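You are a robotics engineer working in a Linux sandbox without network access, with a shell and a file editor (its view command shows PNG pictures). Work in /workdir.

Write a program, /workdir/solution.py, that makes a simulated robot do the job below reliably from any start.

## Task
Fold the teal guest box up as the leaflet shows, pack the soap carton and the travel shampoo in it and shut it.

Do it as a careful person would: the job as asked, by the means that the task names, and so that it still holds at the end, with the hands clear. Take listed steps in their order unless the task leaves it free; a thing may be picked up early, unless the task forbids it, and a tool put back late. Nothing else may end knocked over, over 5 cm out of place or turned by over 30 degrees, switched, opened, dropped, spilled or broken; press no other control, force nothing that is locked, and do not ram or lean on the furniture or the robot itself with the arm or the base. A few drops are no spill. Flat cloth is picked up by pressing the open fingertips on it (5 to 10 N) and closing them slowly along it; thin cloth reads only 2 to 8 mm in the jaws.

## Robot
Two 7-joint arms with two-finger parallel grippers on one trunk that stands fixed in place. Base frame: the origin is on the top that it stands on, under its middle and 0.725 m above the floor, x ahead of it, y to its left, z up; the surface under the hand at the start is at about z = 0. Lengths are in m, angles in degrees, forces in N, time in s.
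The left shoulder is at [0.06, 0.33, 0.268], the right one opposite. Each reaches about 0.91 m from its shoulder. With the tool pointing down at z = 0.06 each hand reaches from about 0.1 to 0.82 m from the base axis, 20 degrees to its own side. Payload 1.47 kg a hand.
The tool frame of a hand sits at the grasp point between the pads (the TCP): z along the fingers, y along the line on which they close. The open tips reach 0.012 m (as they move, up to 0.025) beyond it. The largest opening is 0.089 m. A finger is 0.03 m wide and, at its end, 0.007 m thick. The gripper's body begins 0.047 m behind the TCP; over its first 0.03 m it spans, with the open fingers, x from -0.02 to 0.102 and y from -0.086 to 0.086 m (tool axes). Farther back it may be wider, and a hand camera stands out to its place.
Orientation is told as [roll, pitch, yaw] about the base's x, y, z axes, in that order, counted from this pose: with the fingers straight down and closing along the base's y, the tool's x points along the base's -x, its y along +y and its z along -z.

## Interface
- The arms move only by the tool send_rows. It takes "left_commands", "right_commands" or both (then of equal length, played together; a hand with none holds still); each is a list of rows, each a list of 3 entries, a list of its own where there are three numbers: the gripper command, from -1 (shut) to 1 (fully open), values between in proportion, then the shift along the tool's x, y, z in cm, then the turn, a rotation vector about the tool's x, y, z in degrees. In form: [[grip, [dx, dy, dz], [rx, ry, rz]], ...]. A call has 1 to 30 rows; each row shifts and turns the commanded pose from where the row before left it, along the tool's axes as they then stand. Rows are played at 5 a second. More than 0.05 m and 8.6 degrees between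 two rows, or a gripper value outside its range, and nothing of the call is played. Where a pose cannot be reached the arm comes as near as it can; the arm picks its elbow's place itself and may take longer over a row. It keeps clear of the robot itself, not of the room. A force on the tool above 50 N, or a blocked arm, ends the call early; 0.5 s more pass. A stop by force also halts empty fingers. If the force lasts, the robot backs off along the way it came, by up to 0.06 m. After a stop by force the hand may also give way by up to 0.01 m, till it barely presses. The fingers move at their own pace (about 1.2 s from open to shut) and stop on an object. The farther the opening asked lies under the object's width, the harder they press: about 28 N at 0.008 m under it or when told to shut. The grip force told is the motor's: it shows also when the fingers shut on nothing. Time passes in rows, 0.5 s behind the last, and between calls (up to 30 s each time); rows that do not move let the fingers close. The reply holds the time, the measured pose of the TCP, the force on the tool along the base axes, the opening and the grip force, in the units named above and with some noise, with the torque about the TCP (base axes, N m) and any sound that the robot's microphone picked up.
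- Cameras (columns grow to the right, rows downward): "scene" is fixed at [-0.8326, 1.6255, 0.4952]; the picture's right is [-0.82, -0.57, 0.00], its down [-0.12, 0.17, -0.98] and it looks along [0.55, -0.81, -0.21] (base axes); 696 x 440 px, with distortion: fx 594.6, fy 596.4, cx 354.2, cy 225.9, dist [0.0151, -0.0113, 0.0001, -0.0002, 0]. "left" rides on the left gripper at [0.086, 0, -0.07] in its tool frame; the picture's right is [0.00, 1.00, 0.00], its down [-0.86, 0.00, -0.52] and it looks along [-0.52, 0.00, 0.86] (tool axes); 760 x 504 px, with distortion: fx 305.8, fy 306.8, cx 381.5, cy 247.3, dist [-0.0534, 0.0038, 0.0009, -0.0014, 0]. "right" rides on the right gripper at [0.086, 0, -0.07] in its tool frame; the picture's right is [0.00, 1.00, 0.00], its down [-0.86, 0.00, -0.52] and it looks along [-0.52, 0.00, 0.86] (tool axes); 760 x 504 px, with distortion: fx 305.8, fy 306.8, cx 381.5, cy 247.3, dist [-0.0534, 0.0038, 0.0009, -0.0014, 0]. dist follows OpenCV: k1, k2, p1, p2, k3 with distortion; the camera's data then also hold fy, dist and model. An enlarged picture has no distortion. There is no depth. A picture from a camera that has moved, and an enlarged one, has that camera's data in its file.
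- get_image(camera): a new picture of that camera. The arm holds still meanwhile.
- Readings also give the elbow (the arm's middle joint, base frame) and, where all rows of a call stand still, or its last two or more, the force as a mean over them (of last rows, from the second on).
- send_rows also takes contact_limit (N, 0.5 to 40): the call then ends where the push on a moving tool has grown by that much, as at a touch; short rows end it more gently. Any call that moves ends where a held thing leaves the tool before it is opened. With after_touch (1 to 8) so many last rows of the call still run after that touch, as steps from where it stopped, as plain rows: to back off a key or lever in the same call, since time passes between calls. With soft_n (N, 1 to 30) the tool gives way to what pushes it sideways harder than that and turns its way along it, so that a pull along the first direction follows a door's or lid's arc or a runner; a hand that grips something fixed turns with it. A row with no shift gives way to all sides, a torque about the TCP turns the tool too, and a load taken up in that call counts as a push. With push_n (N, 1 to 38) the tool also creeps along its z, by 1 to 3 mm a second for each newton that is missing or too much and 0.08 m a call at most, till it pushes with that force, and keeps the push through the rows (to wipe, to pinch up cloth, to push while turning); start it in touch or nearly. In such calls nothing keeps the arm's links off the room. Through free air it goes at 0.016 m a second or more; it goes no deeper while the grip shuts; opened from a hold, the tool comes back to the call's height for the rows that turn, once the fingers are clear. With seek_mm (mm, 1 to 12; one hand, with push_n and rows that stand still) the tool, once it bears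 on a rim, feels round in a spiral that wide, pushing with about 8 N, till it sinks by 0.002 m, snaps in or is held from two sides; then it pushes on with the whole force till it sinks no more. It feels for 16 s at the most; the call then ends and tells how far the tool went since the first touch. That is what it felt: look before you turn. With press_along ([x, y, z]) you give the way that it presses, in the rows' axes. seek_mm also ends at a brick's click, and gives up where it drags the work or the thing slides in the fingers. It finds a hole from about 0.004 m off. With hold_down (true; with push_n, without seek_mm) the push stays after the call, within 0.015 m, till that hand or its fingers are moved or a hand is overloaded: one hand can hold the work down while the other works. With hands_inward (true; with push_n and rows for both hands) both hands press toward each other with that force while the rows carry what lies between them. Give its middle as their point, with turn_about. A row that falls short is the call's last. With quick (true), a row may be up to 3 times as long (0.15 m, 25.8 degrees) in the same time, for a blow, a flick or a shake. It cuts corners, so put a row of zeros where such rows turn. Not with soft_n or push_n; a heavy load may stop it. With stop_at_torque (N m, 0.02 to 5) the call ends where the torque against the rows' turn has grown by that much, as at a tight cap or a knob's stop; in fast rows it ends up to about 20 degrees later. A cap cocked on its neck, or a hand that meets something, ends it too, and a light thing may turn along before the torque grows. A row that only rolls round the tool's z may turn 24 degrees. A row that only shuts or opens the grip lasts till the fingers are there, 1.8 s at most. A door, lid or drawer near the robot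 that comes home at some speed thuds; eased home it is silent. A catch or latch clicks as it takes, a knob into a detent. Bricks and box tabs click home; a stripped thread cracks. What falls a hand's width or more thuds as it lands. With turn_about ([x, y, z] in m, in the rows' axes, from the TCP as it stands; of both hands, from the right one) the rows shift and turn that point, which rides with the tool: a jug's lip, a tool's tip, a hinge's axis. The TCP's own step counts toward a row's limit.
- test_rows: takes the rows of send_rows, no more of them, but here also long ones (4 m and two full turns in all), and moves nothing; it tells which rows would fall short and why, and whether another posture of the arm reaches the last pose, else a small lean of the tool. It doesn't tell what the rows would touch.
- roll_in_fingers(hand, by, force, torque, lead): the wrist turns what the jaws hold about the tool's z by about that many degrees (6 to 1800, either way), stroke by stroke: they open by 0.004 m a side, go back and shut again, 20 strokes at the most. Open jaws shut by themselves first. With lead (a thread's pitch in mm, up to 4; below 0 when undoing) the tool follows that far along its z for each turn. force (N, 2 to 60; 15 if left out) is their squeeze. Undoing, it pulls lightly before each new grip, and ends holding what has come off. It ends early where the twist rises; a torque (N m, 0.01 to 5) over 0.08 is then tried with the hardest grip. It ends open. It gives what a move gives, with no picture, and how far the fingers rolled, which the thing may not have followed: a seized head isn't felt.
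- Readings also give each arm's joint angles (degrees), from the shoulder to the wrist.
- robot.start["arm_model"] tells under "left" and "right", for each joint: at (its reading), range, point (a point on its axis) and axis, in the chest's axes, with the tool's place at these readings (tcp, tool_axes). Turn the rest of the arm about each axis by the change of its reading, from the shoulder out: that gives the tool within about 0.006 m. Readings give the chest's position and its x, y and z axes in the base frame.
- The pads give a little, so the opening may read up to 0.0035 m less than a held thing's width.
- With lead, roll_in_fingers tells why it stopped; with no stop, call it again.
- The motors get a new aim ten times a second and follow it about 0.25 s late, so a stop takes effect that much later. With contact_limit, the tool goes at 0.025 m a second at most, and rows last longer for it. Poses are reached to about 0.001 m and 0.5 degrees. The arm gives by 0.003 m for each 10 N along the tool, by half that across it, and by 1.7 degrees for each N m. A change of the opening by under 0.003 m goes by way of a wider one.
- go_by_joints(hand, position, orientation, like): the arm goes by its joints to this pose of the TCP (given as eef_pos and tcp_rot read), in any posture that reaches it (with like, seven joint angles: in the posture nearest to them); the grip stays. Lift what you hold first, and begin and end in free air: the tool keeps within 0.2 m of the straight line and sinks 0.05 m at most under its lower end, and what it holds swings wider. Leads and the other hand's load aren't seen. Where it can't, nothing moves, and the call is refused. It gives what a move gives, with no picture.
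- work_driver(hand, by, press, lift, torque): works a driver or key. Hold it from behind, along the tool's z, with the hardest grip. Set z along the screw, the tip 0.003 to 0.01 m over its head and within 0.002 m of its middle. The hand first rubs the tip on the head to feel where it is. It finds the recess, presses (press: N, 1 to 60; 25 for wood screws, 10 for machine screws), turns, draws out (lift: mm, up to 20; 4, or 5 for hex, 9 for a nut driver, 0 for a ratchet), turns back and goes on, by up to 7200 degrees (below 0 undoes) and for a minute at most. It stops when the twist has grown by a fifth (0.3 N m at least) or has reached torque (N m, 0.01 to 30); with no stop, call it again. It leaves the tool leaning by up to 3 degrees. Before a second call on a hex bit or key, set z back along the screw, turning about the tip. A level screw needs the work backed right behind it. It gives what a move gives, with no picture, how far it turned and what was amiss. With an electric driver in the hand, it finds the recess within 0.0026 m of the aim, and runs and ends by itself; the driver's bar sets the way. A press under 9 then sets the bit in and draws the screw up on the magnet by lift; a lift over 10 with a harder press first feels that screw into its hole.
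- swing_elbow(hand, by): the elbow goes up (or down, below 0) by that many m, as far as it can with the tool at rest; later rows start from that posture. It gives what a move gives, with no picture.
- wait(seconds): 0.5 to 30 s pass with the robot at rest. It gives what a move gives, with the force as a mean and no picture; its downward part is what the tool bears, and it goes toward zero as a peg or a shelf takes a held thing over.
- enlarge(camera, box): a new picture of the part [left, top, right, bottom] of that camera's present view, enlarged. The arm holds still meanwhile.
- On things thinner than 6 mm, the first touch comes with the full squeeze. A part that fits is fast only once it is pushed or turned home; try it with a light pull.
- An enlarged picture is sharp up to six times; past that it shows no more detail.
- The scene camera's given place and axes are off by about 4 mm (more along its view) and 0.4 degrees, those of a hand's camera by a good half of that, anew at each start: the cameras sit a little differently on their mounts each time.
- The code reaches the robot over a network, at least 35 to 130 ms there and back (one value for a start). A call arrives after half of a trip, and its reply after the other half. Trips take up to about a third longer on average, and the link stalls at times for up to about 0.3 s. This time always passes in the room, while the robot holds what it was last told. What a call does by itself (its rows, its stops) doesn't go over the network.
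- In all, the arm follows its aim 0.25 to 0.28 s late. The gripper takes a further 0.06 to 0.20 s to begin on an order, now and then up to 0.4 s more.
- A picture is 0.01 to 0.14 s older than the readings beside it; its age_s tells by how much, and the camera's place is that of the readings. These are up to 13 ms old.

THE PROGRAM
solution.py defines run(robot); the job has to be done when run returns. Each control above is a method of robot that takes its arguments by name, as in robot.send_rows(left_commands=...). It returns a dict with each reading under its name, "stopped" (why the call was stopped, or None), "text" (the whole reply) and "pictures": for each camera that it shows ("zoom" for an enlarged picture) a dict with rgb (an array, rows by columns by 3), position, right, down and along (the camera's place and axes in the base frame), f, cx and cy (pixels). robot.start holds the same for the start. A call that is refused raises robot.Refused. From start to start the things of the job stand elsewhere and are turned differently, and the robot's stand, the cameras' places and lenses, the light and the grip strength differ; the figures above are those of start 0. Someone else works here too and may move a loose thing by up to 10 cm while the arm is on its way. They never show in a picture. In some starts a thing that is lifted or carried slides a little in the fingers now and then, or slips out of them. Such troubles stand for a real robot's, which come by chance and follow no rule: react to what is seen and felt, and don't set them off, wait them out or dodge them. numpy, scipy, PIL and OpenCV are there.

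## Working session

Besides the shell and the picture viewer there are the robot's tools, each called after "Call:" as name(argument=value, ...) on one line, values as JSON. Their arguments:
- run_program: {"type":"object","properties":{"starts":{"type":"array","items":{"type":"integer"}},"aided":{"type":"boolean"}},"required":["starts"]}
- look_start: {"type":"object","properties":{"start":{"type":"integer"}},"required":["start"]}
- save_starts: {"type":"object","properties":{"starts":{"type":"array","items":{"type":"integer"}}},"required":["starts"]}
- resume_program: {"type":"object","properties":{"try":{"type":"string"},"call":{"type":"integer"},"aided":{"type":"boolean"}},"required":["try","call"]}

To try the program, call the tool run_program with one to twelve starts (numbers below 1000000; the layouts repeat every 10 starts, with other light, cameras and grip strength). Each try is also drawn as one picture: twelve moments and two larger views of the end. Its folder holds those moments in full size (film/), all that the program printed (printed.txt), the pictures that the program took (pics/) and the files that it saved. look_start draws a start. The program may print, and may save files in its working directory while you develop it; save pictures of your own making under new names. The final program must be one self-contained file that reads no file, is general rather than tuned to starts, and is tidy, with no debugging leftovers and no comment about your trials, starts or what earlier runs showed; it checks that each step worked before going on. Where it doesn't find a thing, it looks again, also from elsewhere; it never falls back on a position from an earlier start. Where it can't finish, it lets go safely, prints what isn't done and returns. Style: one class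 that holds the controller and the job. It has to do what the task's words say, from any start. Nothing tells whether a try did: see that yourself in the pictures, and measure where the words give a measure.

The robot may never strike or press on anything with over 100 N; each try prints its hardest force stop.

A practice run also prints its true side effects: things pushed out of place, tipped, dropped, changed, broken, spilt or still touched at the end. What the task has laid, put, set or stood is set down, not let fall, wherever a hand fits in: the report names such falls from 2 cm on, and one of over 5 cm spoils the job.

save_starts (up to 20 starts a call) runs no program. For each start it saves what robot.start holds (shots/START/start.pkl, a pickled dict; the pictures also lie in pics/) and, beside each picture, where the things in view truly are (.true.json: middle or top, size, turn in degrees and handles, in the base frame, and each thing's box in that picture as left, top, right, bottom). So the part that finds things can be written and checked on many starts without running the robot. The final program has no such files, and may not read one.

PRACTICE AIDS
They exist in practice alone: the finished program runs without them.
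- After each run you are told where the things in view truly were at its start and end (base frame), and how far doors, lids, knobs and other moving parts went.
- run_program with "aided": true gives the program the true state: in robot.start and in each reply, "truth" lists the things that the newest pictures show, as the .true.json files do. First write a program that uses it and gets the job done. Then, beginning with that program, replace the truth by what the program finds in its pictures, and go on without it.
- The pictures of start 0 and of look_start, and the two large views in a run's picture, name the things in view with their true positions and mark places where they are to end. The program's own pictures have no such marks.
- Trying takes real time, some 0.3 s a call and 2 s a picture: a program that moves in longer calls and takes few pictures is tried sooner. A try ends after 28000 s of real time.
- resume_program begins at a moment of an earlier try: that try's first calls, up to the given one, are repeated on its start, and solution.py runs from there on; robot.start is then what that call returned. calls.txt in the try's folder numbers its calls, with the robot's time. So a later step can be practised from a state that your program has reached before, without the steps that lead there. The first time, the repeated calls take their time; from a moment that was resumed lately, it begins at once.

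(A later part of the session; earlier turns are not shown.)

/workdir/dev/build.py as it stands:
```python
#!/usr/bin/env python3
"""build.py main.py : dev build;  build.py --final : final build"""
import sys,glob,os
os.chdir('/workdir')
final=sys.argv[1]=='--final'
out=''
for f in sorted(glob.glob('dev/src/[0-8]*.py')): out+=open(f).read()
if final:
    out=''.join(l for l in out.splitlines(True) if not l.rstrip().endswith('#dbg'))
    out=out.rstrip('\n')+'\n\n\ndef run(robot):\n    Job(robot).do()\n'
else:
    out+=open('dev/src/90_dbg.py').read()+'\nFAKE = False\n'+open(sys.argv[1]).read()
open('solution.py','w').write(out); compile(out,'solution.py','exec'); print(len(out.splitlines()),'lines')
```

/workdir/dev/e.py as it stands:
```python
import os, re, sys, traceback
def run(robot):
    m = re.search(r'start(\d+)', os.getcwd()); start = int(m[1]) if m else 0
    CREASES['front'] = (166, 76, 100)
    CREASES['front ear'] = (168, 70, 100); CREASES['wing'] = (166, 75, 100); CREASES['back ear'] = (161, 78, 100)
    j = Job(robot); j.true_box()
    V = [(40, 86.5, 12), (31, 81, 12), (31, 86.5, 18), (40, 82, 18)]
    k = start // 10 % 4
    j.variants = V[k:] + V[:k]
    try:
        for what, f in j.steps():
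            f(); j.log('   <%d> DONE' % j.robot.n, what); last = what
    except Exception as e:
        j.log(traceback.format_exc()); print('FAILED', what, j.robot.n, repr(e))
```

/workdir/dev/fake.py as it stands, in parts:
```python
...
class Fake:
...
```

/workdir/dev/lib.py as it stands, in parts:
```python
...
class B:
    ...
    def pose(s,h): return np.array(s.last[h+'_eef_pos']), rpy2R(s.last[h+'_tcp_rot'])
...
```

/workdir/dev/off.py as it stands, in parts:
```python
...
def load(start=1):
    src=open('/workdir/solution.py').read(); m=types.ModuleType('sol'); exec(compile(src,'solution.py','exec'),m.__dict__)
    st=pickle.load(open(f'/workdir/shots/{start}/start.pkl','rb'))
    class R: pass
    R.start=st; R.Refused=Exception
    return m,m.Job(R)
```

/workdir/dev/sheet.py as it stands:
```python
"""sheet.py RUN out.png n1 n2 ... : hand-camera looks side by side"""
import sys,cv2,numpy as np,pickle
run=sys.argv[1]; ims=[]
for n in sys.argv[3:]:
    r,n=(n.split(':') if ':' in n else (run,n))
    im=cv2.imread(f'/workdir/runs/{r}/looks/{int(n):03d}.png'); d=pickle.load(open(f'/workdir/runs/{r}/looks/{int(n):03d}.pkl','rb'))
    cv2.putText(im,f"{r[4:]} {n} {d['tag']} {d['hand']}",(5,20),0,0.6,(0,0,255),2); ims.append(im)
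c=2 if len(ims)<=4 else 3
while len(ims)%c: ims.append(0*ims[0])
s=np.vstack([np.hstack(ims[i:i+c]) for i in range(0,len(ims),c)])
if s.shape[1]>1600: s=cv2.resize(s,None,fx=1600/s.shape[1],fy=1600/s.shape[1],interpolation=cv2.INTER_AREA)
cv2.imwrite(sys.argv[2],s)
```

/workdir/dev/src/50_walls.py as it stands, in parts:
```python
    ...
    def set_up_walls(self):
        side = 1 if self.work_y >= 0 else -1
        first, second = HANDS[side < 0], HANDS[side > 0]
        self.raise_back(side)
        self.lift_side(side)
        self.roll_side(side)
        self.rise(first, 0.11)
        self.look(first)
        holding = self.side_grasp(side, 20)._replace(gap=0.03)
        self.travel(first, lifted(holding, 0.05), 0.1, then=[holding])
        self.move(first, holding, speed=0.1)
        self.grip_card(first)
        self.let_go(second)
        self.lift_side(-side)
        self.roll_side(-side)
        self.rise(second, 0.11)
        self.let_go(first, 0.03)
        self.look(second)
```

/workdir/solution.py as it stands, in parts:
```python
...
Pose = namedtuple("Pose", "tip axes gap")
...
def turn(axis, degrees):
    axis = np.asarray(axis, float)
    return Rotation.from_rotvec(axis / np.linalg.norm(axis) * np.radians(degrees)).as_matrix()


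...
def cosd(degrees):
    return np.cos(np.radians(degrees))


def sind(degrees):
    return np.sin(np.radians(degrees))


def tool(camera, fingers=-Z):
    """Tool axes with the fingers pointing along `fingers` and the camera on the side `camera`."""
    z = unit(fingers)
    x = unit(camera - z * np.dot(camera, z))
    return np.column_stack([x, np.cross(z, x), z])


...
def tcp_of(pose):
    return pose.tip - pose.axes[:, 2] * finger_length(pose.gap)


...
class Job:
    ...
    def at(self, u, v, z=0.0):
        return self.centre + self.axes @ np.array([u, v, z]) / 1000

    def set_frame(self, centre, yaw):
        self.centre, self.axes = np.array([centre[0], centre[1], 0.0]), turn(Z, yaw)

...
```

```bash
cd /workdir; (TH=0.008 python3 dev/fake.py 7 > /tmp/f1.txt &) ; ZA=31 TH=0.008 python3 dev/fake.py 3; cat /tmp/f1.txt; grep -A8 "variant" /tmp/fake7/log.txt | cut -c1-220 | head -24
```

```text
LOCK -1 31 86.5 12
LOCK 1 31 86.5 12
== 3 t= 26 52 171 238 357 486 528 588 628 calls 318
   <pick soap right -1 0 <carry left -0.011300000000000004 21 <carry left 0.0088 4 <pick soap right 1 0 <pick shampoo right 1 0 drags 0
     travel<survey l crowd0 0.008
     lever<fold_flap<raise_a_handle hands -dist -0.013
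     fold_flap<raise_a_handle<crease_front_wall hands -dist -0.011
     sweep_front_ear<crease_front_ears hands -dist -0.013
     fold_flap<crease_side_flaps hands -dist -0.016
     travel<pinch<raise_back l crowd1 0.010
     lock_trials<roll_side<set_up_walls hands -dist -0.005
     crease_lid_flaps l crowd3 0.015
     set_gap<let_go<crease_lid_flaps l crowd3 0.016
     let_go<crease_lid_flaps l crowd3 0.016
LOCK 1 40 86.5 12
LOCK -1 40 86.5 12
== 7 t= 19 37 79 144 277 403 472 532 578 calls 281
   <pick soap right 1 42 <carry left 0.0088 4 <pick soap right 1 0 <pick shampoo left 1 -15 <pick shampoo left 1 0 drags 0
     sweep_front_ear<crease_front_ears hands -dist -0.013
     fold_flap<crease_side_flaps hands -dist -0.016
     pinch<crease_lid_flaps hands -dist -0.016
     set_gap<grip_card<pinch hands -dist -0.016
     set_gap<let_go<crease_lid_flaps hands -dist -0.016
   <variant 1 40 86.5 12
[168 338s] set_gap<lock_trials<roll_side l p=[0.29  0.088 0.028] b=[88.2 -0.  28. ] e=[ 0.  0. -0.]/0 F=[0. 0. 0.] w=19.0 j=[ -1  -7  50 156  12  29  38] 
[169 341s] lock_trials<roll_side<set_up_walls l p=[0.309 0.117 0.04 ] b=[116.5 -19.   40. ] e=[ 0.  0. -0.]/0 F=[0. 0. 0.] w=75.0 j=[ -2  -9  45 157  13  30  31] 
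[170 344s] lock_trials<roll_side<set_up_walls l p=[0.276 0.076 0.053] b=[75.5 14.3 53.5] e=[ 0.  0. -0.]/0 F=[0. 0. 0.] w=75.0 j=[-10   9  54 138   2  55 115] 
[171 345s] lock_trials<roll_side<set_up_walls l p=[0.276 0.083 0.053] b=[83.  14.3 53.5] e=[ 0.  0. -0.]/0 F=[0. 0. 0.] w=75.0 j=[-11   8  54 139   3  55 114] 
[172 347s] lock_trials<roll_side<set_up_walls l p=[0.276 0.083 0.033] b=[83.  14.3 33.5] e=[ 0.  0. -0.]/0 F=[0. 0. 0.] w=75.0 j=[-10  12  52 140  -1  52 117] 
[173 348s] lock_trials<roll_side<set_up_walls l p=[0.276 0.084 0.033] b=[84.2 13.9 33.5] e=[ 0.  0. -0.]/0 F=[0. 0. 0.] w=75.0 j=[-10  12  52 140   0  51 117] 
[174 350s] lock_trials<roll_side<set_up_walls l p=[0.276 0.076 0.053] b=[75.5 14.3 53.5] e=[ 0.  0. -0.]/0 F=[0. 0. 0.] w=75.0 j=[-10   9  54 138   2  55 115] 
[175 351s] rise<set_up_walls<go l p=[0.276 0.076 0.11 ] b=[ 75.5  14.3 110. ] e=[ 0.  0. -0.]/0 F=[0. 0. 0.] w=75.0 j=[-13  -3  57 135  12  66 108] 
--
   <variant -1 40 86.5 12
[194 387s] set_gap<lock_trials<roll_side r p=[ 0.29  -0.088  0.028] b=[-88.2  -0.   28. ] e=[ 0. -0. -0.]/0 F=[0. 0. 0.] w=19.0 j=[ 33  -5  13 157   3  28  45] 
[195 390s] lock_trials<roll_side<set_up_walls r p=[ 0.309 -0.117  0.04 ] b=[-116.5  -19.    40. ] e=[ 0. -0.  0.]/0 F=[0. 0. 0.] w=75.0 j=[ 31  -7  10 158   2  29  39] 
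[196 393s] lock_trials<roll_side<set_up_walls r p=[ 0.276 -0.076  0.053] b=[-75.5  14.3  53.5] e=[ 0. -0. -0.]/0 F=[0. 0. 0.] w=75.0 j=[ 29   6  15 138   9  56 110] 
[197 394s] lock_trials<roll_side<set_up_walls r p=[ 0.276 -0.083  0.053] b=[-83.   14.3  53.5] e=[ 0. -0. -0.]/0 F=[0. 0. 0.] w=75.0 j=[ 29   5  14 139   9  56 109] 
[198 397s] lock_trials<roll_side<set_up_walls r p=[ 0.276 -0.083  0.034] b=[-83.   14.3  33.5] e=[ 0. -0.  0.]/0 F=[0. 0. 0.] w=75.0 j=[ 29   8  14 140   9  52 109] 
[199 398s] lock_trials<roll_side<set_up_walls r p=[ 0.276 -0.084  0.034] b=[-84.2  13.9  33.5] e=[ 0. -0.  0.]/0 F=[0. 0. 0.] w=75.0 j=[ 29   8  14 140  10  52 110] 
[200 399s] lock_trials<roll_side<set_up_walls r p=[ 0.276 -0.076  0.053] b=[-75.5  14.3  53.5] e=[ 0. -0. -0.]/0 F=[0. 0. 0.] w=75.0 j=[ 29   6  15 138   9  56 110] 
[201 400s] rise<set_up_walls<go r p=[ 0.276 -0.076  0.11 ] b=[-75.5  14.3 110. ] e=[ 0. -0. -0.]/0 F=[0. 0. 0.] w=75.0 j=[ 29  -2  15 135  10  66 110] 
```

```bash
cd /workdir; sed -i 's/holding = self.side_grasp(side, 20)._replace/holding = self.side_grasp(side, 0)._replace/' dev/src/50_walls.py; python3 dev/build.py dev/e.py; (ZA=31 TH=0.008 python3 dev/fake.py 7 > /tmp/f1.txt &) ; ZA=40 TH=0.008 python3 dev/fake.py 3; cat /tmp/f1.txt
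```

```text
1283 lines
LOCK -1 40 86.5 12
LOCK 1 40 86.5 12
== 3 t= 26 52 171 238 357 487 529 589 629 calls 318
   <pick soap right -1 0 <carry left -0.011300000000000004 21 <carry left 0.0088 4 <pick soap right 1 0 <pick shampoo right 1 0 drags 0
     travel<survey l crowd0 0.008
     lever<fold_flap<raise_a_handle hands -dist -0.013
     fold_flap<raise_a_handle<crease_front_wall hands -dist -0.011
     sweep_front_ear<crease_front_ears hands -dist -0.013
     fold_flap<crease_side_flaps hands -dist -0.016
     travel<pinch<raise_back l crowd1 0.010
     lift_side<set_up_walls hands -dist -0.008
     crease_lid_flaps l crowd3 0.018
     set_gap<let_go<crease_lid_flaps l crowd3 0.018
     let_go<crease_lid_flaps l crowd3 0.018
LOCK 1 31 86.5 12
LOCK -1 31 86.5 12
== 7 t= 19 37 79 144 277 403 471 532 577 calls 281
   <pick soap right 1 42 <carry left 0.0088 4 <pick soap right 1 0 <pick shampoo left 1 -15 <pick shampoo left 1 0 drags 0
     sweep_front_ear<crease_front_ears hands -dist -0.013
     fold_flap<crease_side_flaps hands -dist -0.016
     lock_trials<roll_side<set_up_walls hands -dist -0.008
     lift_side<set_up_walls hands -dist -0.008
     pinch<crease_lid_flaps hands -dist -0.016
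     set_gap<grip_card<pinch hands -dist -0.016
     set_gap<let_go<crease_lid_flaps hands -dist -0.016
```

```bash
cd /workdir; sed -i 's/holding = self.side_grasp(side, 0)._replace/holding = self.side_grasp(side, 20)._replace/' dev/src/50_walls.py; sed -i 's/    V = .*/    V = [(40, 86.5, 12), (40, 82, 12), (35, 86.5, 18), (45, 86, 12)]/' dev/e.py; python3 dev/build.py dev/e.py; ZA=35 TH=0.008 python3 dev/fake.py 3
```

```text
1283 lines
LOCK -1 35 86.5 12
LOCK 1 35 86.5 12
== 3 t= 26 52 171 238 357 487 528 588 629 calls 318
   <pick soap right -1 0 <carry left -0.011300000000000004 21 <carry left 0.0088 4 <pick soap right 1 0 <pick shampoo right 1 0 drags 0
     travel<survey l crowd0 0.008
     lever<fold_flap<raise_a_handle hands -dist -0.013
     fold_flap<raise_a_handle<crease_front_wall hands -dist -0.011
     sweep_front_ear<crease_front_ears hands -dist -0.013
     fold_flap<crease_side_flaps hands -dist -0.016
     travel<pinch<raise_back l crowd1 0.010
     crease_lid_flaps l crowd3 0.017
     set_gap<let_go<crease_lid_flaps l crowd3 0.017
     let_go<crease_lid_flaps l crowd3 0.018
```

Call:
run_program(starts=[7,17,27,37], aided=true)

```text
start 7: the program ran to its end; ended at 428 s after 278 calls; force stops 0; side effects: guestbox left back ear is still touched; guestbox right inner is still touched; picture: runs/035_start7/film.png
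truly, at the start (base frame, m): teal guest box middle [0.161, -0.031, 0.001], turned 97.0 degrees; soap carton middle [0.205, -0.251, 0.014], turned 101.0 degrees; teal guest box inside top [0.157, -0.031, 0.002], turned 97.0 degrees; travel shampoo middle [0.242, 0.413, 0.011], turned 156.0 degrees; teal guest box left front ear middle [0.26, -0.134, 0.001], turned to -0.0 degrees (shut 90.0, open 0.0); teal guest box right front ear middle [0.233, 0.093, 0.001], turned to -0.0 degrees (shut 90.0, open 0.0); teal guest box front wall middle [0.248, -0.021, 0.001], turned to 0.0 degrees (shut 90.0, open 0.0); teal guest box left wall top middle [0.178, -0.181, 0.001], turned to -0.0 degrees (shut 90.0, open 0.0); teal guest box left outer wall middle [0.175, -0.15, 0.001], turned to 0.0 degrees (shut 90.0, open 0.0); teal guest box left inner wall middle [0.182, -0.212, 0.001], turned to -0.0 degrees (shut 90.0, open 0.0); teal guest box right inner wall middle [0.14, 0.15, 0.001], turned to -0.0 degrees (shut 90.0, open 0.0); teal guest box right wall top middle [0.144, 0.119, 0.001], turned to -0.0 degrees (shut 90.0, open 0.0); teal guest box right outer wall middle [0.147, 0.088, 0.001], turned to -0.0 degrees (shut 90.0, open 0.0); teal guest box left back ear middle [0.089, -0.154, 0.001], turned to -0.0 degrees (shut 90.0, open 0.0)
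truly, at the end (base frame, m): teal guest box middle [0.277, 0.011, 0.001], turned 100.0 degrees; soap carton middle [0.289, -0.342, 0.012], turned 90.0 degrees; teal guest box inside top [0.274, 0.01, 0.002], turned 100.0 degrees; travel shampoo middle [0.242, 0.413, 0.011], turned 156.0 degrees; teal guest box left back ear middle [0.259, -0.086, 0.029], turned to 80.3 degrees (shut 90.0, open 0.0); teal guest box right inner wall middle [0.266, 0.079, 0.046], turned to 99.7 degrees (shut 90.0, open 0.0); teal guest box right wall top middle [0.262, 0.102, 0.061], turned to 29.8 degrees (shut 90.0, open 0.0); teal guest box right outer wall middle [0.262, 0.102, 0.03], turned to 87.4 degrees (shut 90.0, open 0.0); teal guest box right front ear middle [0.3, 0.105, 0.032], turned to 89.0 degrees (shut 90.0, open 0.0); teal guest box left outer wall middle [0.297, -0.107, 0.001], turned to 0.5 degrees (shut 90.0, open 0.0); teal guest box left front ear middle [0.329, -0.071, 0.032], turned to 86.6 degrees (shut 90.0, open 0.0); teal guest box left inner wall middle [0.303, -0.14, 0.031], turned to 83.0 degrees (shut 90.0, open 0.0); teal guest box right back ear middle [0.229, 0.093, 0.029], turned to 89.3 degrees (shut 90.0, open 0.0); teal guest box left wall top middle [0.303, -0.138, 0.002], turned to 7.3 degrees (shut 90.0, open 0.0); teal guest box front wall middle [0.34, 0.022, 0.029], turned to 80.6 degrees (shut 90.0, open 0.0); teal guest box left lid wing middle [0.196, -0.108, 0.103], turned to 0.4 degrees (shut 90.0, open 0.0)
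truly, parts that move: teal guest box left front ear turns from 90 (shut) to 0 (open) degrees: -0 at the start, -48.7 to 169.4 on the way, 86.6 at the end; teal guest box right front ear turns from 90 (shut) to 0 (open) degrees: -0 at the start, -48.7 to 167.4 on the way, 89 at the end; teal guest box front wall turns from 90 (shut) to 0 (open) degrees: 0 at the start, 0 to 156.4 on the way, 80.6 at the end; teal guest box left wall top turns from 90 (shut) to 0 (open) degrees: -0 at the start, -0 to 21.4 on the way, 7.3 at the end; teal guest box left outer wall turns from 90 (shut) to 0 (open) degrees: 0 at the start, 0 to 3.1 on the way, 0.5 at the end; teal guest box left inner wall turns from 90 (shut) to 0 (open) degrees: -0 at the start, -0 to 155.8 on the way, 83 at the end; teal guest box right inner wall turns from 90 (shut) to 0 (open) degrees: -0 at the start, -0 to 155.8 on the way, 99.7 at the end; teal guest box right wall top turns from 90 (shut) to 0 (open) degrees: -0 at the start, -0.1 to 53.3 on the way, 29.8 at the end
NO LOCK
FAILED set up and lock the walls 278 GiveUp('no lock')

start 17: the program ran to its end; ended at 397 s after 257 calls; force stops 0; side effects: guestbox left back ear is still touched; guestbox right inner is still touched; picture: runs/035_start17/film.png
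truly, at the start (base frame, m): teal guest box middle [0.161, -0.031, 0.001], turned 97.0 degrees; soap carton middle [0.205, -0.251, 0.014], turned 101.0 degrees; teal guest box inside top [0.157, -0.031, 0.002], turned 97.0 degrees; travel shampoo middle [0.242, 0.413, 0.011], turned 156.0 degrees; teal guest box left front ear middle [0.26, -0.134, 0.001], turned to -0.0 degrees (shut 90.0, open 0.0); teal guest box front wall middle [0.248, -0.021, 0.001], turned to 0.0 degrees (shut 90.0, open 0.0); teal guest box left outer wall middle [0.175, -0.15, 0.001], turned to 0.0 degrees (shut 90.0, open 0.0); teal guest box left wall top middle [0.178, -0.181, 0.001], turned to -0.0 degrees (shut 90.0, open 0.0); teal guest box left inner wall middle [0.182, -0.212, 0.001], turned to -0.0 degrees (shut 90.0, open 0.0); teal guest box right front ear middle [0.233, 0.093, 0.001], turned to -0.0 degrees (shut 90.0, open 0.0); teal guest box right inner wall middle [0.14, 0.15, 0.001], turned to -0.0 degrees (shut 90.0, open 0.0); teal guest box left back ear middle [0.089, -0.154, 0.001], turned to -0.0 degrees (shut 90.0, open 0.0); teal guest box right wall top middle [0.144, 0.119, 0.001], turned to -0.0 degrees (shut 90.0, open 0.0); teal guest box right outer wall middle [0.147, 0.088, 0.001], turned to -0.0 degrees (shut 90.0, open 0.0); teal guest box back wall middle [0.074, -0.041, 0.001], turned to -0.0 degrees (shut 90.0, open 0.0)
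truly, at the end (base frame, m): teal guest box middle [0.282, 0.011, 0.001], turned 100.0 degrees; soap carton middle [0.289, -0.344, 0.012], turned 90.0 degrees; teal guest box inside top [0.278, 0.01, 0.002], turned 100.0 degrees; travel shampoo middle [0.242, 0.413, 0.011], turned 156.0 degrees; teal guest box left back ear middle [0.264, -0.086, 0.03], turned to 80.3 degrees (shut 90.0, open 0.0); teal guest box right inner wall middle [0.271, 0.079, 0.044], turned to 104.6 degrees (shut 90.0, open 0.0); teal guest box right wall top middle [0.267, 0.101, 0.061], turned to 29.5 degrees (shut 90.0, open 0.0); teal guest box right front ear middle [0.304, 0.105, 0.032], turned to 89.1 degrees (shut 90.0, open 0.0); teal guest box right outer wall middle [0.267, 0.101, 0.03], turned to 88.1 degrees (shut 90.0, open 0.0); teal guest box left outer wall middle [0.302, -0.107, 0.001], turned to 0.3 degrees (shut 90.0, open 0.0); teal guest box left front ear middle [0.334, -0.071, 0.032], turned to 86.8 degrees (shut 90.0, open 0.0); teal guest box left inner wall middle [0.308, -0.14, 0.031], turned to 82.9 degrees (shut 90.0, open 0.0); teal guest box right back ear middle [0.234, 0.093, 0.03], turned to 89.4 degrees (shut 90.0, open 0.0); teal guest box left wall top middle [0.307, -0.138, 0.002], turned to 7.2 degrees (shut 90.0, open 0.0); teal guest box front wall middle [0.345, 0.021, 0.029], turned to 80.5 degrees (shut 90.0, open 0.0); teal guest box left lid wing middle [0.202, -0.108, 0.105], turned to 0.2 degrees (shut 90.0, open 0.0)
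truly, parts that move: teal guest box left front ear turns from 90 (shut) to 0 (open) degrees: -0 at the start, -59.3 to 169.5 on the way, 86.8 at the end; teal guest box front wall turns from 90 (shut) to 0 (open) degrees: 0 at the start, 0 to 159.2 on the way, 80.5 at the end; teal guest box left outer wall turns from 90 (shut) to 0 (open) degrees: 0 at the start, -0.1 to 0.4 on the way, 0.3 at the end; teal guest box left wall top turns from 90 (shut) to 0 (open) degrees: -0 at the start, -0 to 21.7 on the way, 7.2 at the end; teal guest box left inner wall turns from 90 (shut) to 0 (open) degrees: -0 at the start, -0 to 155.7 on the way, 82.9 at the end; teal guest box right front ear turns from 90 (shut) to 0 (open) degrees: -0 at the start, -59.3 to 169.5 on the way, 89.1 at the end; teal guest box right inner wall turns from 90 (shut) to 0 (open) degrees: -0 at the start, -0 to 155.8 on the way, 104.6 at the end; teal guest box left back ear turns from 90 (shut) to 0 (open) degrees: -0 at the start, -0 to 161.4 on the way, 80.3 at the end
NO LOCK
FAILED set up and lock the walls 257 GiveUp('no lock')

start 27: the program ran to its end; ended at 402 s after 257 calls; force stops 0; side effects: guestbox left back ear is still touched; guestbox right inner is still touched; picture: runs/035_start27/film.png
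truly, at the start (base frame, m): teal guest box middle [0.161, -0.031, 0.001], turned 97.0 degrees; soap carton middle [0.205, -0.251, 0.014], turned 101.0 degrees; teal guest box inside top [0.157, -0.031, 0.002], turned 97.0 degrees; travel shampoo middle [0.242, 0.413, 0.011], turned 156.0 degrees; teal guest box left front ear middle [0.26, -0.134, 0.001], turned to -0.0 degrees (shut 90.0, open 0.0); teal guest box right front ear middle [0.233, 0.093, 0.001], turned to -0.0 degrees (shut 90.0, open 0.0); teal guest box front wall middle [0.248, -0.021, 0.001], turned to 0.0 degrees (shut 90.0, open 0.0); teal guest box left wall top middle [0.178, -0.181, 0.001], turned to -0.0 degrees (shut 90.0, open 0.0); teal guest box left outer wall middle [0.175, -0.15, 0.001], turned to 0.0 degrees (shut 90.0, open 0.0); teal guest box left inner wall middle [0.182, -0.212, 0.001], turned to -0.0 degrees (shut 90.0, open 0.0); teal guest box right wall top middle [0.144, 0.119, 0.001], turned to -0.0 degrees (shut 90.0, open 0.0); teal guest box right outer wall middle [0.147, 0.088, 0.001], turned to -0.0 degrees (shut 90.0, open 0.0); teal guest box right inner wall middle [0.14, 0.15, 0.001], turned to -0.0 degrees (shut 90.0, open 0.0); teal guest box left back ear middle [0.089, -0.154, 0.001], turned to -0.0 degrees (shut 90.0, open 0.0); teal guest box right back ear middle [0.063, 0.073, 0.001], turned to -0.0 degrees (shut 90.0, open 0.0)
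truly, at the end (base frame, m): teal guest box middle [0.278, 0.007, 0.001], turned 99.0 degrees; soap carton middle [0.29, -0.344, 0.012], turned 90.0 degrees; teal guest box inside top [0.274, 0.006, 0.002], turned 99.0 degrees; travel shampoo middle [0.242, 0.413, 0.011], turned 156.0 degrees; teal guest box left back ear middle [0.26, -0.09, 0.029], turned to 80.8 degrees (shut 90.0, open 0.0); teal guest box right inner wall middle [0.267, 0.076, 0.043], turned to 105.9 degrees (shut 90.0, open 0.0); teal guest box right wall top middle [0.264, 0.097, 0.061], turned to 29.8 degrees (shut 90.0, open 0.0); teal guest box right front ear middle [0.301, 0.101, 0.032], turned to 89.2 degrees (shut 90.0, open 0.0); teal guest box right outer wall middle [0.263, 0.097, 0.03], turned to 88.5 degrees (shut 90.0, open 0.0); teal guest box left outer wall middle [0.298, -0.112, 0.001], turned to 0.6 degrees (shut 90.0, open 0.0); teal guest box left front ear middle [0.33, -0.075, 0.032], turned to 89.4 degrees (shut 90.0, open 0.0); teal guest box left inner wall middle [0.303, -0.144, 0.031], turned to 82.9 degrees (shut 90.0, open 0.0); teal guest box right back ear middle [0.231, 0.089, 0.029], turned to 89.4 degrees (shut 90.0, open 0.0); teal guest box left wall top middle [0.303, -0.142, 0.002], turned to 7.8 degrees (shut 90.0, open 0.0); teal guest box front wall middle [0.341, 0.017, 0.029], turned to 80.2 degrees (shut 90.0, open 0.0); teal guest box left lid wing middle [0.199, -0.112, 0.104], turned to 0.3 degrees (shut 90.0, open 0.0)
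truly, parts that move: teal guest box left front ear turns from 90 (shut) to 0 (open) degrees: -0 at the start, -63.1 to 168.9 on the way, 89.4 at the end; teal guest box right front ear turns from 90 (shut) to 0 (open) degrees: -0 at the start, -63.1 to 169.3 on the way, 89.2 at the end; teal guest box front wall turns from 90 (shut) to 0 (open) degrees: 0 at the start, 0 to 160.4 on the way, 80.2 at the end; teal guest box left wall top turns from 90 (shut) to 0 (open) degrees: -0 at the start, -0 to 22.4 on the way, 7.8 at the end; teal guest box left outer wall turns from 90 (shut) to 0 (open) degrees: 0 at the start, 0 to 0.9 on the way, 0.6 at the end; teal guest box left inner wall turns from 90 (shut) to 0 (open) degrees: -0 at the start, -0 to 155.7 on the way, 82.9 at the end; teal guest box right wall top turns from 90 (shut) to 0 (open) degrees: -0 at the start, -0 to 52.4 on the way, 29.8 at the end; teal guest box right outer wall turns from 90 (shut) to 0 (open) degrees: -0 at the start, -0.1 to 90.5 on the way, 88.5 at the end
NO LOCK
FAILED set up and lock the walls 257 GiveUp('no lock')

start 37: the program ran to its end; ended at 392 s after 260 calls; force stops 1, the hardest at 50 N; side effects: guestbox left back ear is still touched; guestbox right inner is still touched; picture: runs/035_start37/film.png
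truly, at the start (base frame, m): teal guest box middle [0.161, -0.031, 0.001], turned 97.0 degrees; soap carton middle [0.205, -0.251, 0.014], turned 101.0 degrees; teal guest box inside top [0.157, -0.031, 0.002], turned 97.0 degrees; travel shampoo middle [0.242, 0.413, 0.011], turned 156.0 degrees; teal guest box left front ear middle [0.26, -0.134, 0.001], turned to -0.0 degrees (shut 90.0, open 0.0); teal guest box front wall middle [0.248, -0.021, 0.001], turned to 0.0 degrees (shut 90.0, open 0.0); teal guest box left inner wall middle [0.182, -0.212, 0.001], turned to -0.0 degrees (shut 90.0, open 0.0); teal guest box left wall top middle [0.178, -0.181, 0.001], turned to -0.0 degrees (shut 90.0, open 0.0); teal guest box left outer wall middle [0.175, -0.15, 0.001], turned to 0.0 degrees (shut 90.0, open 0.0); teal guest box right front ear middle [0.233, 0.093, 0.001], turned to -0.0 degrees (shut 90.0, open 0.0); teal guest box right inner wall middle [0.14, 0.15, 0.001], turned to -0.0 degrees (shut 90.0, open 0.0); teal guest box left back ear middle [0.089, -0.154, 0.001], turned to -0.0 degrees (shut 90.0, open 0.0); teal guest box right outer wall middle [0.147, 0.088, 0.001], turned to -0.0 degrees (shut 90.0, open 0.0)
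truly, at the end (base frame, m): teal guest box middle [0.28, 0.009, 0.001], turned 99.0 degrees; soap carton middle [0.29, -0.343, 0.012], turned 90.0 degrees; teal guest box inside top [0.276, 0.008, 0.002], turned 99.0 degrees; travel shampoo middle [0.242, 0.413, 0.011], turned 156.0 degrees; teal guest box left back ear middle [0.26, -0.088, 0.03], turned to 81.6 degrees (shut 90.0, open 0.0); teal guest box right wall top middle [0.266, 0.098, 0.061], turned to 35.1 degrees (shut 90.0, open 0.0); teal guest box right inner wall middle [0.269, 0.08, 0.041], turned to 108.8 degrees (shut 90.0, open 0.0); teal guest box right outer wall middle [0.266, 0.099, 0.031], turned to 88.9 degrees (shut 90.0, open 0.0); teal guest box right front ear middle [0.303, 0.102, 0.032], turned to 89.3 degrees (shut 90.0, open 0.0); teal guest box left outer wall middle [0.298, -0.11, 0.002], turned to 0.5 degrees (shut 90.0, open 0.0); teal guest box left front ear middle [0.33, -0.075, 0.032], turned to 86.6 degrees (shut 90.0, open 0.0); teal guest box right back ear middle [0.233, 0.091, 0.03], turned to 89.5 degrees (shut 90.0, open 0.0); teal guest box left inner wall middle [0.303, -0.143, 0.031], turned to 82.6 degrees (shut 90.0, open 0.0); teal guest box left wall top middle [0.302, -0.141, 0.002], turned to 7.1 degrees (shut 90.0, open 0.0); teal guest box front wall middle [0.342, 0.018, 0.029], turned to 80.9 degrees (shut 90.0, open 0.0); teal guest box left lid wing middle [0.198, -0.109, 0.105], turned to 0.2 degrees (shut 90.0, open 0.0)
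truly, parts that move: teal guest box left front ear turns from 90 (shut) to 0 (open) degrees: -0 at the start, -52.9 to 170.2 on the way, 86.6 at the end; teal guest box front wall turns from 90 (shut) to 0 (open) degrees: 0 at the start, 0 to 157.8 on the way, 80.9 at the end; teal guest box left inner wall turns from 90 (shut) to 0 (open) degrees: -0 at the start, -0 to 155.8 on the way, 82.6 at the end; teal guest box left wall top turns from 90 (shut) to 0 (open) degrees: -0 at the start, -0 to 21.4 on the way, 7.1 at the end; teal guest box left outer wall turns from 90 (shut) to 0 (open) degrees: 0 at the start, -0.1 to 0.5 on the way, 0.5 at the end; teal guest box right front ear turns from 90 (shut) to 0 (open) degrees: -0 at the start, -52.9 to 168.7 on the way, 89.3 at the end; teal guest box right inner wall turns from 90 (shut) to 0 (open) degrees: -0 at the start, -0 to 155.9 on the way, 108.8 at the end; teal guest box left back ear turns from 90 (shut) to 0 (open) degrees: -0 at the start, -0 to 162.4 on the way, 81.6 at the end
[28 52s] hold_down<fold_flap<once r p=[ 0.152 -0.051  0.002] .3, -0.3, 1.7] w=0.0 j=[ 19 -10  58 164  22  23 146] row 3 (right hand): the force on the tool passed its limit at 50 N 
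NO LOCK
FAILED set up and lock the walls 260 GiveUp('no lock')
```

```bash
cd /workdir; n=$(grep -n "shut:" runs/035_start17/log.txt | cut -d: -f1); sed -n "$((n-9)),$((n+32))p" runs/035_start17/log.txt | sed 's/p=\[[^]]*\] //; s/ j=\[[^]]*\]//; s/<roll_side<set_up_walls//; s/  */ /g; s/ tilt=[^ ]*//; s/LFE=[0-9]* //; s/LIW=[0-9]* //; s/LWT=[0-9]* //' | cut -c1-190
```

```text
[206 345s] set_gap<grip_card<pinch l b=[153.8 -1.2 30.3] e=[0.2 0.2 0.4]/0 F=[-0.8, 0.5, 2.3] w=2.0 
[207 348s] lift_side<set_up_walls l b=[141.4 -1.3 49.1] e=[ 0.3 -0.1 1.1]/0 F=[0.2, 0.5, 0.1] w=2.0 
[208 350s] set_gap<let_go<lift_side l b=[141.5 -1.1 48.9] e=[ 0.1 -0. 0.9]/0 F=[0.8, -0.4, -1.0] w=34.8 
[209 351s] let_go<lift_side<set_up_walls l b=[123.3 -0.9 104.9] e=[-0.1 0.3 -0.2]/0 F=[-0.3, 0.4, -0.5] w=34.8 
[210 353s] travel l b=[129. -0. 95.9] e=[ 0. -0. -0.6]/0 F=[-0.4, -0.1, -0.3] w=88.4 CROWD0=0.005 
[211 355s] roll_side<set_up_walls l b=[116.8 -0.1 14.1] e=[ 0.1 -0.2 -0.4]/0 F=[-0.8, 0.4, -0.2] w=88.4 
[212 358s] roll_side<set_up_walls l b=[53.7 0. 68.5] e=[ 0. 0.6 -0.6]/0 F=[0.4, 0.6, -1.2] w=88.8 
[213 360s] roll_side<set_up_walls l b=[73.8 0.3 67.8] e=[-0.3 0.1 -0.7]/0 F=[0.3, 0.4, -0.1] w=46.5 
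[214 364s] roll_side<set_up_walls l b=[88.6 0.7 28. ] e=[-0.7 0.4 0. ]/0 F=[-1.3, -0.8, 1.3] w=6.4 
 <215> shut: box=[0.298, 0.001, 0.001] yaw=90.0 BW=87 LBE=90 RBE=90 RFE=90 RIW=126 ROW=90 RWT=53
 <variant 1 40 82 12
[216 366s] set_gap<lock_trials<roll_side l b=[87.9 0.5 28.2] e=[-0.5 -0. 0.2]/0 F=[-0.5, 0.3, 0.3] w=18.7 
[217 369s] lock_trials l b=[117.2 -18.9 39.6] e=[-0.1 0.7 -0.4]/0 F=[-0.4, -1.5, -0.1] w=75.2 
[218 372s] lock_trials l b=[75.8 14.8 53.3] e=[-0.5 0.2 -0.2]/0 F=[0.3, -1.4, 0.5] w=75.2 
 <219> turned: box=[0.29, 0.005, 0.001] yaw=94.0 FW=84 LBE=86 RBE=89 RFE=89 RIW=116 ROW=89 RWT=31
[220 373s] lock_trials l b=[78.4 14.9 53.2] e=[-0.6 -0.2 -0.3]/0 F=[0.3, -1.1, 0.5] w=75.2 
 <221> flush: box=[0.29, 0.006, 0.001] yaw=94.0 BW=87 LBE=86 RBE=89 RFE=89 RIW=120 ROW=89 RWT=31
[222 376s] lock_trials l b=[78.2 14.5 48.1] e=[-0.2 -0.3 14.6]/0 F=[-0.8, -0.5, 4.9] w=75.2 row 8 (left hand): touch
 <223> pressed: box=[0.29, 0.006, 0.001] yaw=94.0 FW=84 LBE=86 RBE=90 RFE=89 RIW=112 ROW=89 RWT=43
[224 377s] lock_trials l b=[78.4 14.5 51.1] e=[-0.9 -3. 3. ]/5 F=[0.5, 0.2, 0.1] w=75.2 row 3 (left hand): the held thing left the tool
 <225> swept: box=[0.289, 0.007, 0.001] yaw=95.0 FW=84 LBE=85 RBE=89 RFE=89 RIW=117 ROW=89 RWT=34
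[226 378s] lock_trials l b=[75.2 13.7 53.1] e=[ 0.5 -0.3 -0.4]/0 F=[0.3, 1.0, 0.4] w=75.7 
 <227> eased: box=[0.289, 0.007, 0.001] yaw=95.0 FW=84 LBE=85 RBE=89 RFE=89 RIW=112 ROW=88 RWT=31
 <variant 1 35 86.5 18
[228 378s] lock_trials l b=[74.6 13.5 50.7] e=[-0.2 -0.6 -0.3]/0 F=[-0.6, -0.6, 1.3] w=75.0 
 <229> turned: box=[0.289, 0.007, 0.001] yaw=95.0 FW=84 LBE=85 RBE=89 RFE=89 RIW=116 ROW=89 RWT=32
[230 380s] lock_trials l b=[82.4 13.3 50.3] e=[-0. -0.3 -0.7]/0 F=[0.2, -0.7, -0.4] w=75.0 
 <231> flush: box=[0.288, 0.008, 0.001] yaw=96.0 FW=84 LBE=84 RBE=90 RFE=90 RIW=126 ROW=90 RWT=32
[232 382s] lock_trials l b=[80.6 12.4 45.5] e=[ 0.8 -2.1 14.5]/1 F=[-0.2, -1.5, 3.0] w=75.0 row 8 (left hand): touch
 <233> pressed: box=[0.288, 0.008, 0.001] yaw=96.0 FW=81 LBE=84 RBE=90 RFE=89 RIW=110 ROW=89 RWT=50
[234 383s] lock_trials l b=[81.2 12.9 45.9] e=[-0.9 -0.5 0.4]/2 F=[0.5, -0.7, 0.2] w=75.0 row 1 (left hand): the held thing left the tool
 <235> swept: box=[0.287, 0.008, 0.001] yaw=96.0 FW=81 LBE=84 RBE=90 RFE=90 RIW=117 ROW=90 RWT=41
[236 384s] lock_trials l b=[74.7 13.4 51.5] e=[-0.1 -0.6 0.5]/0 F=[-0.5, 0.4, -0.1] w=75.0 
 <237> eased: box=[0.287, 0.008, 0.001] yaw=97.0 FW=81 LBE=83 RBE=89 RFE=89 RIW=112 ROW=89 RWT=32
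 <variant 1 45 86 12
[238 385s] lock_trials l b=[76.1 14.9 56.9] e=[0.2 0.3 0.9]/0 F=[0.7, -0.5, -0.7] w=75.0 
 <239> turned: box=[0.285, 0.009, 0.001] yaw=98.0 FW=82 LBE=82 RBE=89 RFE=89 RIW=101 ROW=87 RWT=28
[240 386s] lock_trials l b=[82.4 14.4 56.5] e=[ 0.7 -0.4 0.5]/0 F=[-0.8, -2.8, 0.7] w=75.7 
 <241> flush: box=[0.285, 0.01, 0.001] yaw=98.0 FW=82 LBE=82 RBE=89 RFE=89 RIW=111 ROW=88 RWT=24
[242 388s] lock_trials l b=[81.8 14.3 50.6] e=[ 0.8 -1. 14.6]/1 F=[-1.0, 0.0, 4.7] w=75.7 row 7 (left hand): touch
 <243> pressed: box=[0.284, 0.009, 0.001] yaw=98.0 FW=82 LBE=82 RBE=89 RFE=89 RIW=102 ROW=89 RWT=42
[244 390s] lock_trials l b=[83.5 14. 50.9] e=[-0.1 0.5 0.3]/0 F=[0.5, -1.2, 4.4] w=75.7 
```

```bash
cd /workdir; python3 - <<'EOF'
import pickle,glob
for run in ('035_start17','034_start2'):
  for f in sorted(glob.glob(f'runs/{run}/looks/*.pkl'))[-34:]:
    d=pickle.load(open(f,'rb'))
    t={x['name'].replace('teal guest box ',''):x for x in d['truth']}
    print(f[-7:-4],d['tag'],d['hand'][0],{k:t[k]['now'] for k in ('lid','back wall','tuck flap') if k in t},end=' | ')
  print()
EOF
python3 dev/sheet.py 035_start17 /tmp/s.png 215 231 233 2>&1 | tail -1; ls runs/035_start17 runs/035_start17/film
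```

```text
116 fold_flap l {'lid': 0.0, 'back wall': 0.1} | 118 check_box<fold_flap l {'lid': 0.0, 'back wall': 0.1} | 134 pushed r {'lid': -0.0, 'back wall': -0.0} | 137 fold_flap l {'lid': -0.0, 'back wall': -0.0} | 141 check_box<fold_flap r {'back wall': -0.0} | 156 pushed l {'lid': 0.1, 'back wall': 0.1} | 160 fold_flap r {'lid': 0.1, 'back wall': 0.1} | 162 check_box<fold_flap r {'lid': 0.1, 'back wall': 0.1} | 179 pushed l {'back wall': -0.0} | 182 fold_flap r {'back wall': -0.0} | 189 check_box<pinch l {'lid': 0.0, 'back wall': -0.0} | 195 check_box<pinch r {'lid': -46.4, 'back wall': 42.4} | 204 check_box<pinch l {'back wall': 87.4} | 215 shut l {'back wall': 87.2} | 219 turned l {} | 221 flush l {'back wall': 87.3} | 223 pressed l {} | 225 swept l {} | 227 eased l {} | 229 turned l {} | 231 flush l {} | 233 pressed l {} | 235 swept l {} | 237 eased l {} | 239 turned l {} | 241 flush l {} | 243 pressed l {} | 245 swept l {} | 247 eased l {} | 249 turned l {} | 251 flush l {} | 253 pressed l {} | 255 swept l {} | 257 eased l {} | 
271 closing l {'back wall': 89.0} | 273 closing l {'back wall': 88.9} | 275 shut l {'back wall': 88.9} | 277 opened l {'back wall': 88.1} | 281 pulled light l {'back wall': 88.1} | 283 opened l {'back wall': 88.1} | 286 low pinch l {'back wall': 88.1} | 288 opened l {'back wall': 88.1} | 292 pulled hard l {'back wall': 88.3} | 294 opened l {'back wall': 88.0} | 297 set_up_walls l {'back wall': 88.1} | 305 check_box<pinch r {'back wall': 88.3} | 316 outer up r {} | 318 closing r {'back wall': 88.2} | 320 closing r {'back wall': 88.3} | 323 shut r {'back wall': 88.6} | 325 opened r {'back wall': 88.7} | 329 pulled light r {'back wall': 88.9} | 331 opened r {'back wall': 88.9} | 334 low pinch r {'back wall': 89.0} | 336 opened r {'back wall':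 89.0} | 340 pulled hard r {'back wall': 89.0} | 342 opened r {'back wall': 89.0} | 347 set_up_walls r {'back wall': 41.9} | 352 check_item<pick r {'back wall': 41.9} | 362 held r {'back wall': 41.9} | 366 set_down r {'back wall': 41.7} | 368 check_item<pick l {'lid': -37.1, 'back wall': 41.4} | 374 held l {'lid': -37.0, 'back wall': 41.4} | 379 set_down l {'lid': -37.0, 'back wall': 41.3} | 381 check_item<pick l {'lid': -37.0, 'back wall': 41.3} | 389 held l {'lid': -36.8, 'back wall': 41.2} | 393 set_down l {'lid': -36.8, 'back wall': 41.2} | 396 overview<crease_lid_flaps l {'lid': -36.7, 'back wall': 41.1} | 
runs/035_start17:
calls.txt
film
film.png
log.txt
looks
pics
printed.txt
solution.py

runs/035_start17/film:
00_0s.png
01_26s.png
02_43s.png
03_72s.png
04_98s.png
05_117s.png
06_147s.png
07_176s.png
08_219s.png
09_274s.png
10_327s.png
11_397s.png
```

View /tmp/s.png

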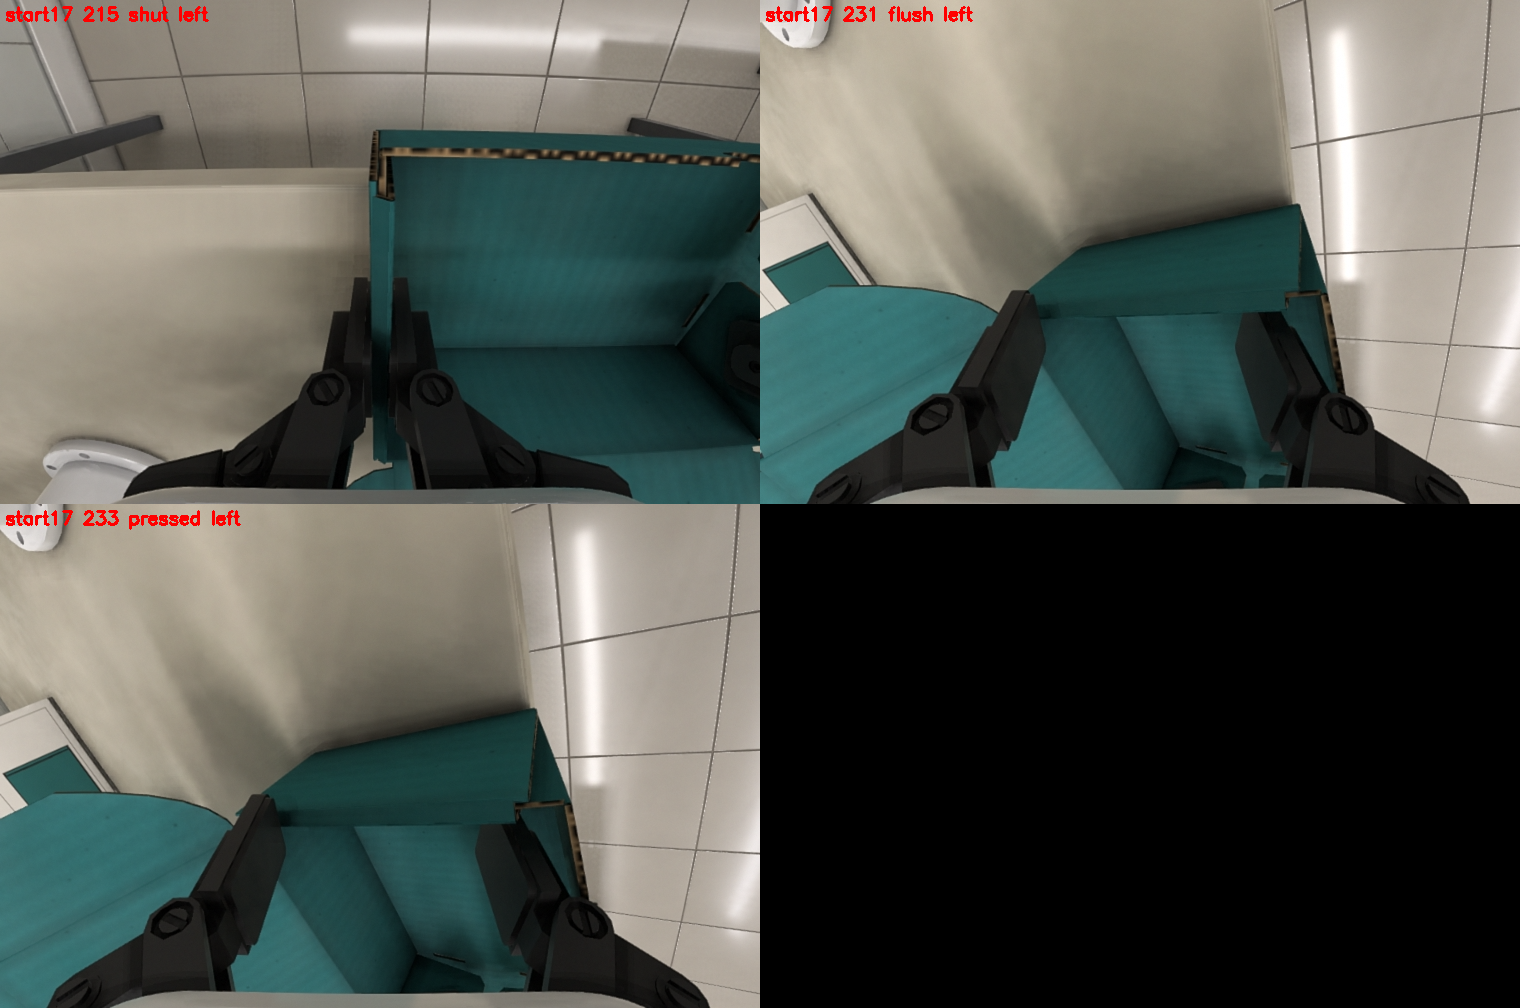

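View /workdir/runs/035_start17/film/11_397s.png

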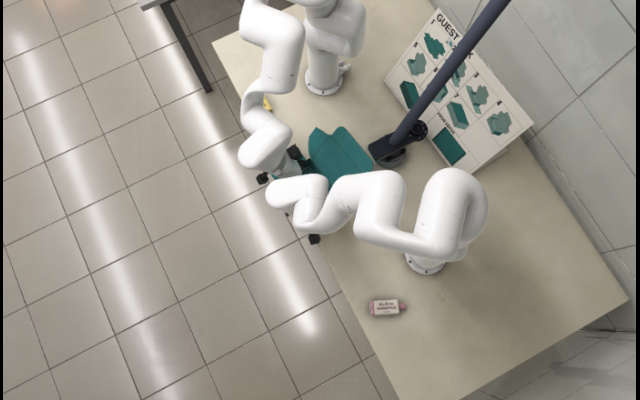

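```bash
cd /workdir; cat > /tmp/v1.py <<'EOF'
import sys,types,pickle,numpy as np,os,itertools
sys.path.insert(0,'/workdir/dev'); import fake
from scipy.spatial import cKDTree
m=types.ModuleType('sol'); exec(compile(open('/workdir/solution.py').read(),'solution.py','exec'),m.__dict__); m.FAKE=True
os.makedirs('/tmp/fk',exist_ok=True); os.chdir('/tmp/fk')
r=fake.Fake(7,m); j=m.Job(r); j.set_frame([0.25,0.025],90)
from numpy import array as A
Z=m.Z; cosd,sind=m.cosd,m.sind
def dense(pose):
    g=pose.gap/2; t=m.tcp_of(pose); P=[]
    for x0,x1,y,z0,z1 in ((-15,15,1000*g+12,-17,20),(-15,15,52+760*g,-52,-37),(-21,21,50,-90,-52),(-37,37,45,-150,-90),(75,110,25,-102,-62),(20,80,20,-102,-85),(-58,-35,22,-122,-75),(-45,45,45,-290,-150)):
        for x in np.linspace(x0,x1,2+int((x1-x0)/6)):
            for yy in np.linspace(-y,y,2+int(y/3)):
                for z in np.linspace(z0,z1,2+int((z1-z0)/8)):
                    k=min(1,y/np.hypot(x,yy+1e-9)) if z1<=-90 and x0==-x1 else 1; P.append((x*k,yy*k,z))
    return t+np.array(P)/1000@pose.axes.T
side=1; U,V=j.axes[:,0],j.axes[:,1]
def conf(lam,z):
    v=-55+(59-z)*np.tan(np.radians(lam))+15/cosd(lam)
    return m.Pose(j.at(88.3,v,z),m.turn(U,lam)@m.tool(-V),0.008),v
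def pres(psi,lean,v,cam,lean2=0):
    edge=V*cosd(psi)+U*sind(psi); ld=-U*cosd(psi)+V*sind(psi)
    f=-(Z*cosd(lean)+ld*sind(lean))
    ax=m.turn(V,-lean2)@m.tool(cam*edge,f)
    return m.Pose(j.at(87,v,60),ax,0.0)
def lid(P):
    b=1000*(P-j.centre)@j.axes; d=[]
    for lean in (38,):
        d.append(-((b[:,1]-58.3)*cosd(lean)-(b[:,2]-59)*sind(lean)).max())
    return min(d)
for lam,z in ((0,20),(10,20),(20,28),(28,32)):
    c,vc=conf(lam,z); C=dense(c); T=cKDTree(C); out=[]
    for psi,lean,v,cam,l2 in itertools.product((30,45,60,75,90,110),(0,10,20,30),(25,35,45),(1,-1),(0,12,24)):
        p=pres(psi,lean,v,cam,l2); P=dense(p)[::2]; L=lid(P)
        if L<-3: continue
        out.append((1000*T.query(P)[0].min(),L,psi,lean,v,cam,l2))
    out.sort(reverse=True); print('conf',lam,z,round(vc),'cam x',C[:,0].max().round(3))
    for l2 in (0,12,24):
        for o in [o for o in out if o[-1]==l2][:3]: print('   ',np.round(o,0))
EOF
python3 /tmp/v1.py
```

```text
conf 0 20 -40 cam x 0.4
    [ 1. -2. 30. 20. 45. -1.  0.]
    [ 1.  6. 30. 20. 35. -1.  0.]
    [ 1.  4. 45. 20. 25. -1.  0.]
    [  1.   1. 110.  10.  35.   1.  12.]
    [  1.  -3. 110.  10.  35.  -1.  12.]
    [ 1.  5. 90.  0. 45.  1. 12.]
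    [  3.  -0. 110.  10.  35.   1.  24.]
    [ 2.  1. 90.  0. 45.  1. 24.]
    [ 2.  1. 90.  0. 45. -1. 24.]
conf 10 20 -33 cam x 0.413
    [13. -2. 30. 20. 45. -1.  0.]
    [ 3.  6. 30. 20. 35. -1.  0.]
    [ 3.  4. 30. 30. 25. -1.  0.]
    [ 6.  1. 30. 10. 45. -1. 12.]
    [ 3. -1. 30. 20. 35. -1. 12.]
    [ 2.  9. 30. 10. 35. -1. 12.]
    [  3.   2. 110.   0.  45.   1.  24.]
    [  3.  -0. 110.  10.  35.   1.  24.]
    [ 2.  2. 30.  0. 45. -1. 24.]
conf 20 28 -28 cam x 0.428
    [16. -2. 30. 20. 45. -1.  0.]
    [13.  4. 30. 30. 25. -1.  0.]
    [13.  0. 45. 10. 45. -1.  0.]
    [16. -1. 30. 20. 35. -1. 12.]
    [13.  1. 30. 10. 45. -1. 12.]
    [ 8.  9. 30. 10. 35. -1. 12.]
    [ 10.   2. 110.   0.  45.   1.  24.]
    [ 9.  2. 30.  0. 45. -1. 24.]
    [ 8. -2. 30. 20. 25. -1. 24.]
conf 28 32 -24 cam x 0.461
    [24.  0. 45. 10. 45. -1.  0.]
    [24.  4. 30. 30. 25. -1.  0.]
    [22. -2. 30. 20. 45. -1.  0.]
    [26. -1. 30. 20. 35. -1. 12.]
    [18.  1. 30. 10. 45. -1. 12.]
    [17. -1. 90. 10. 35.  1. 12.]
    [18.  2. 30. 10. 35. -1. 24.]
    [18. -2. 30. 20. 25. -1. 24.]
    [ 18.   2. 110.   0.  45.   1.  24.]
```

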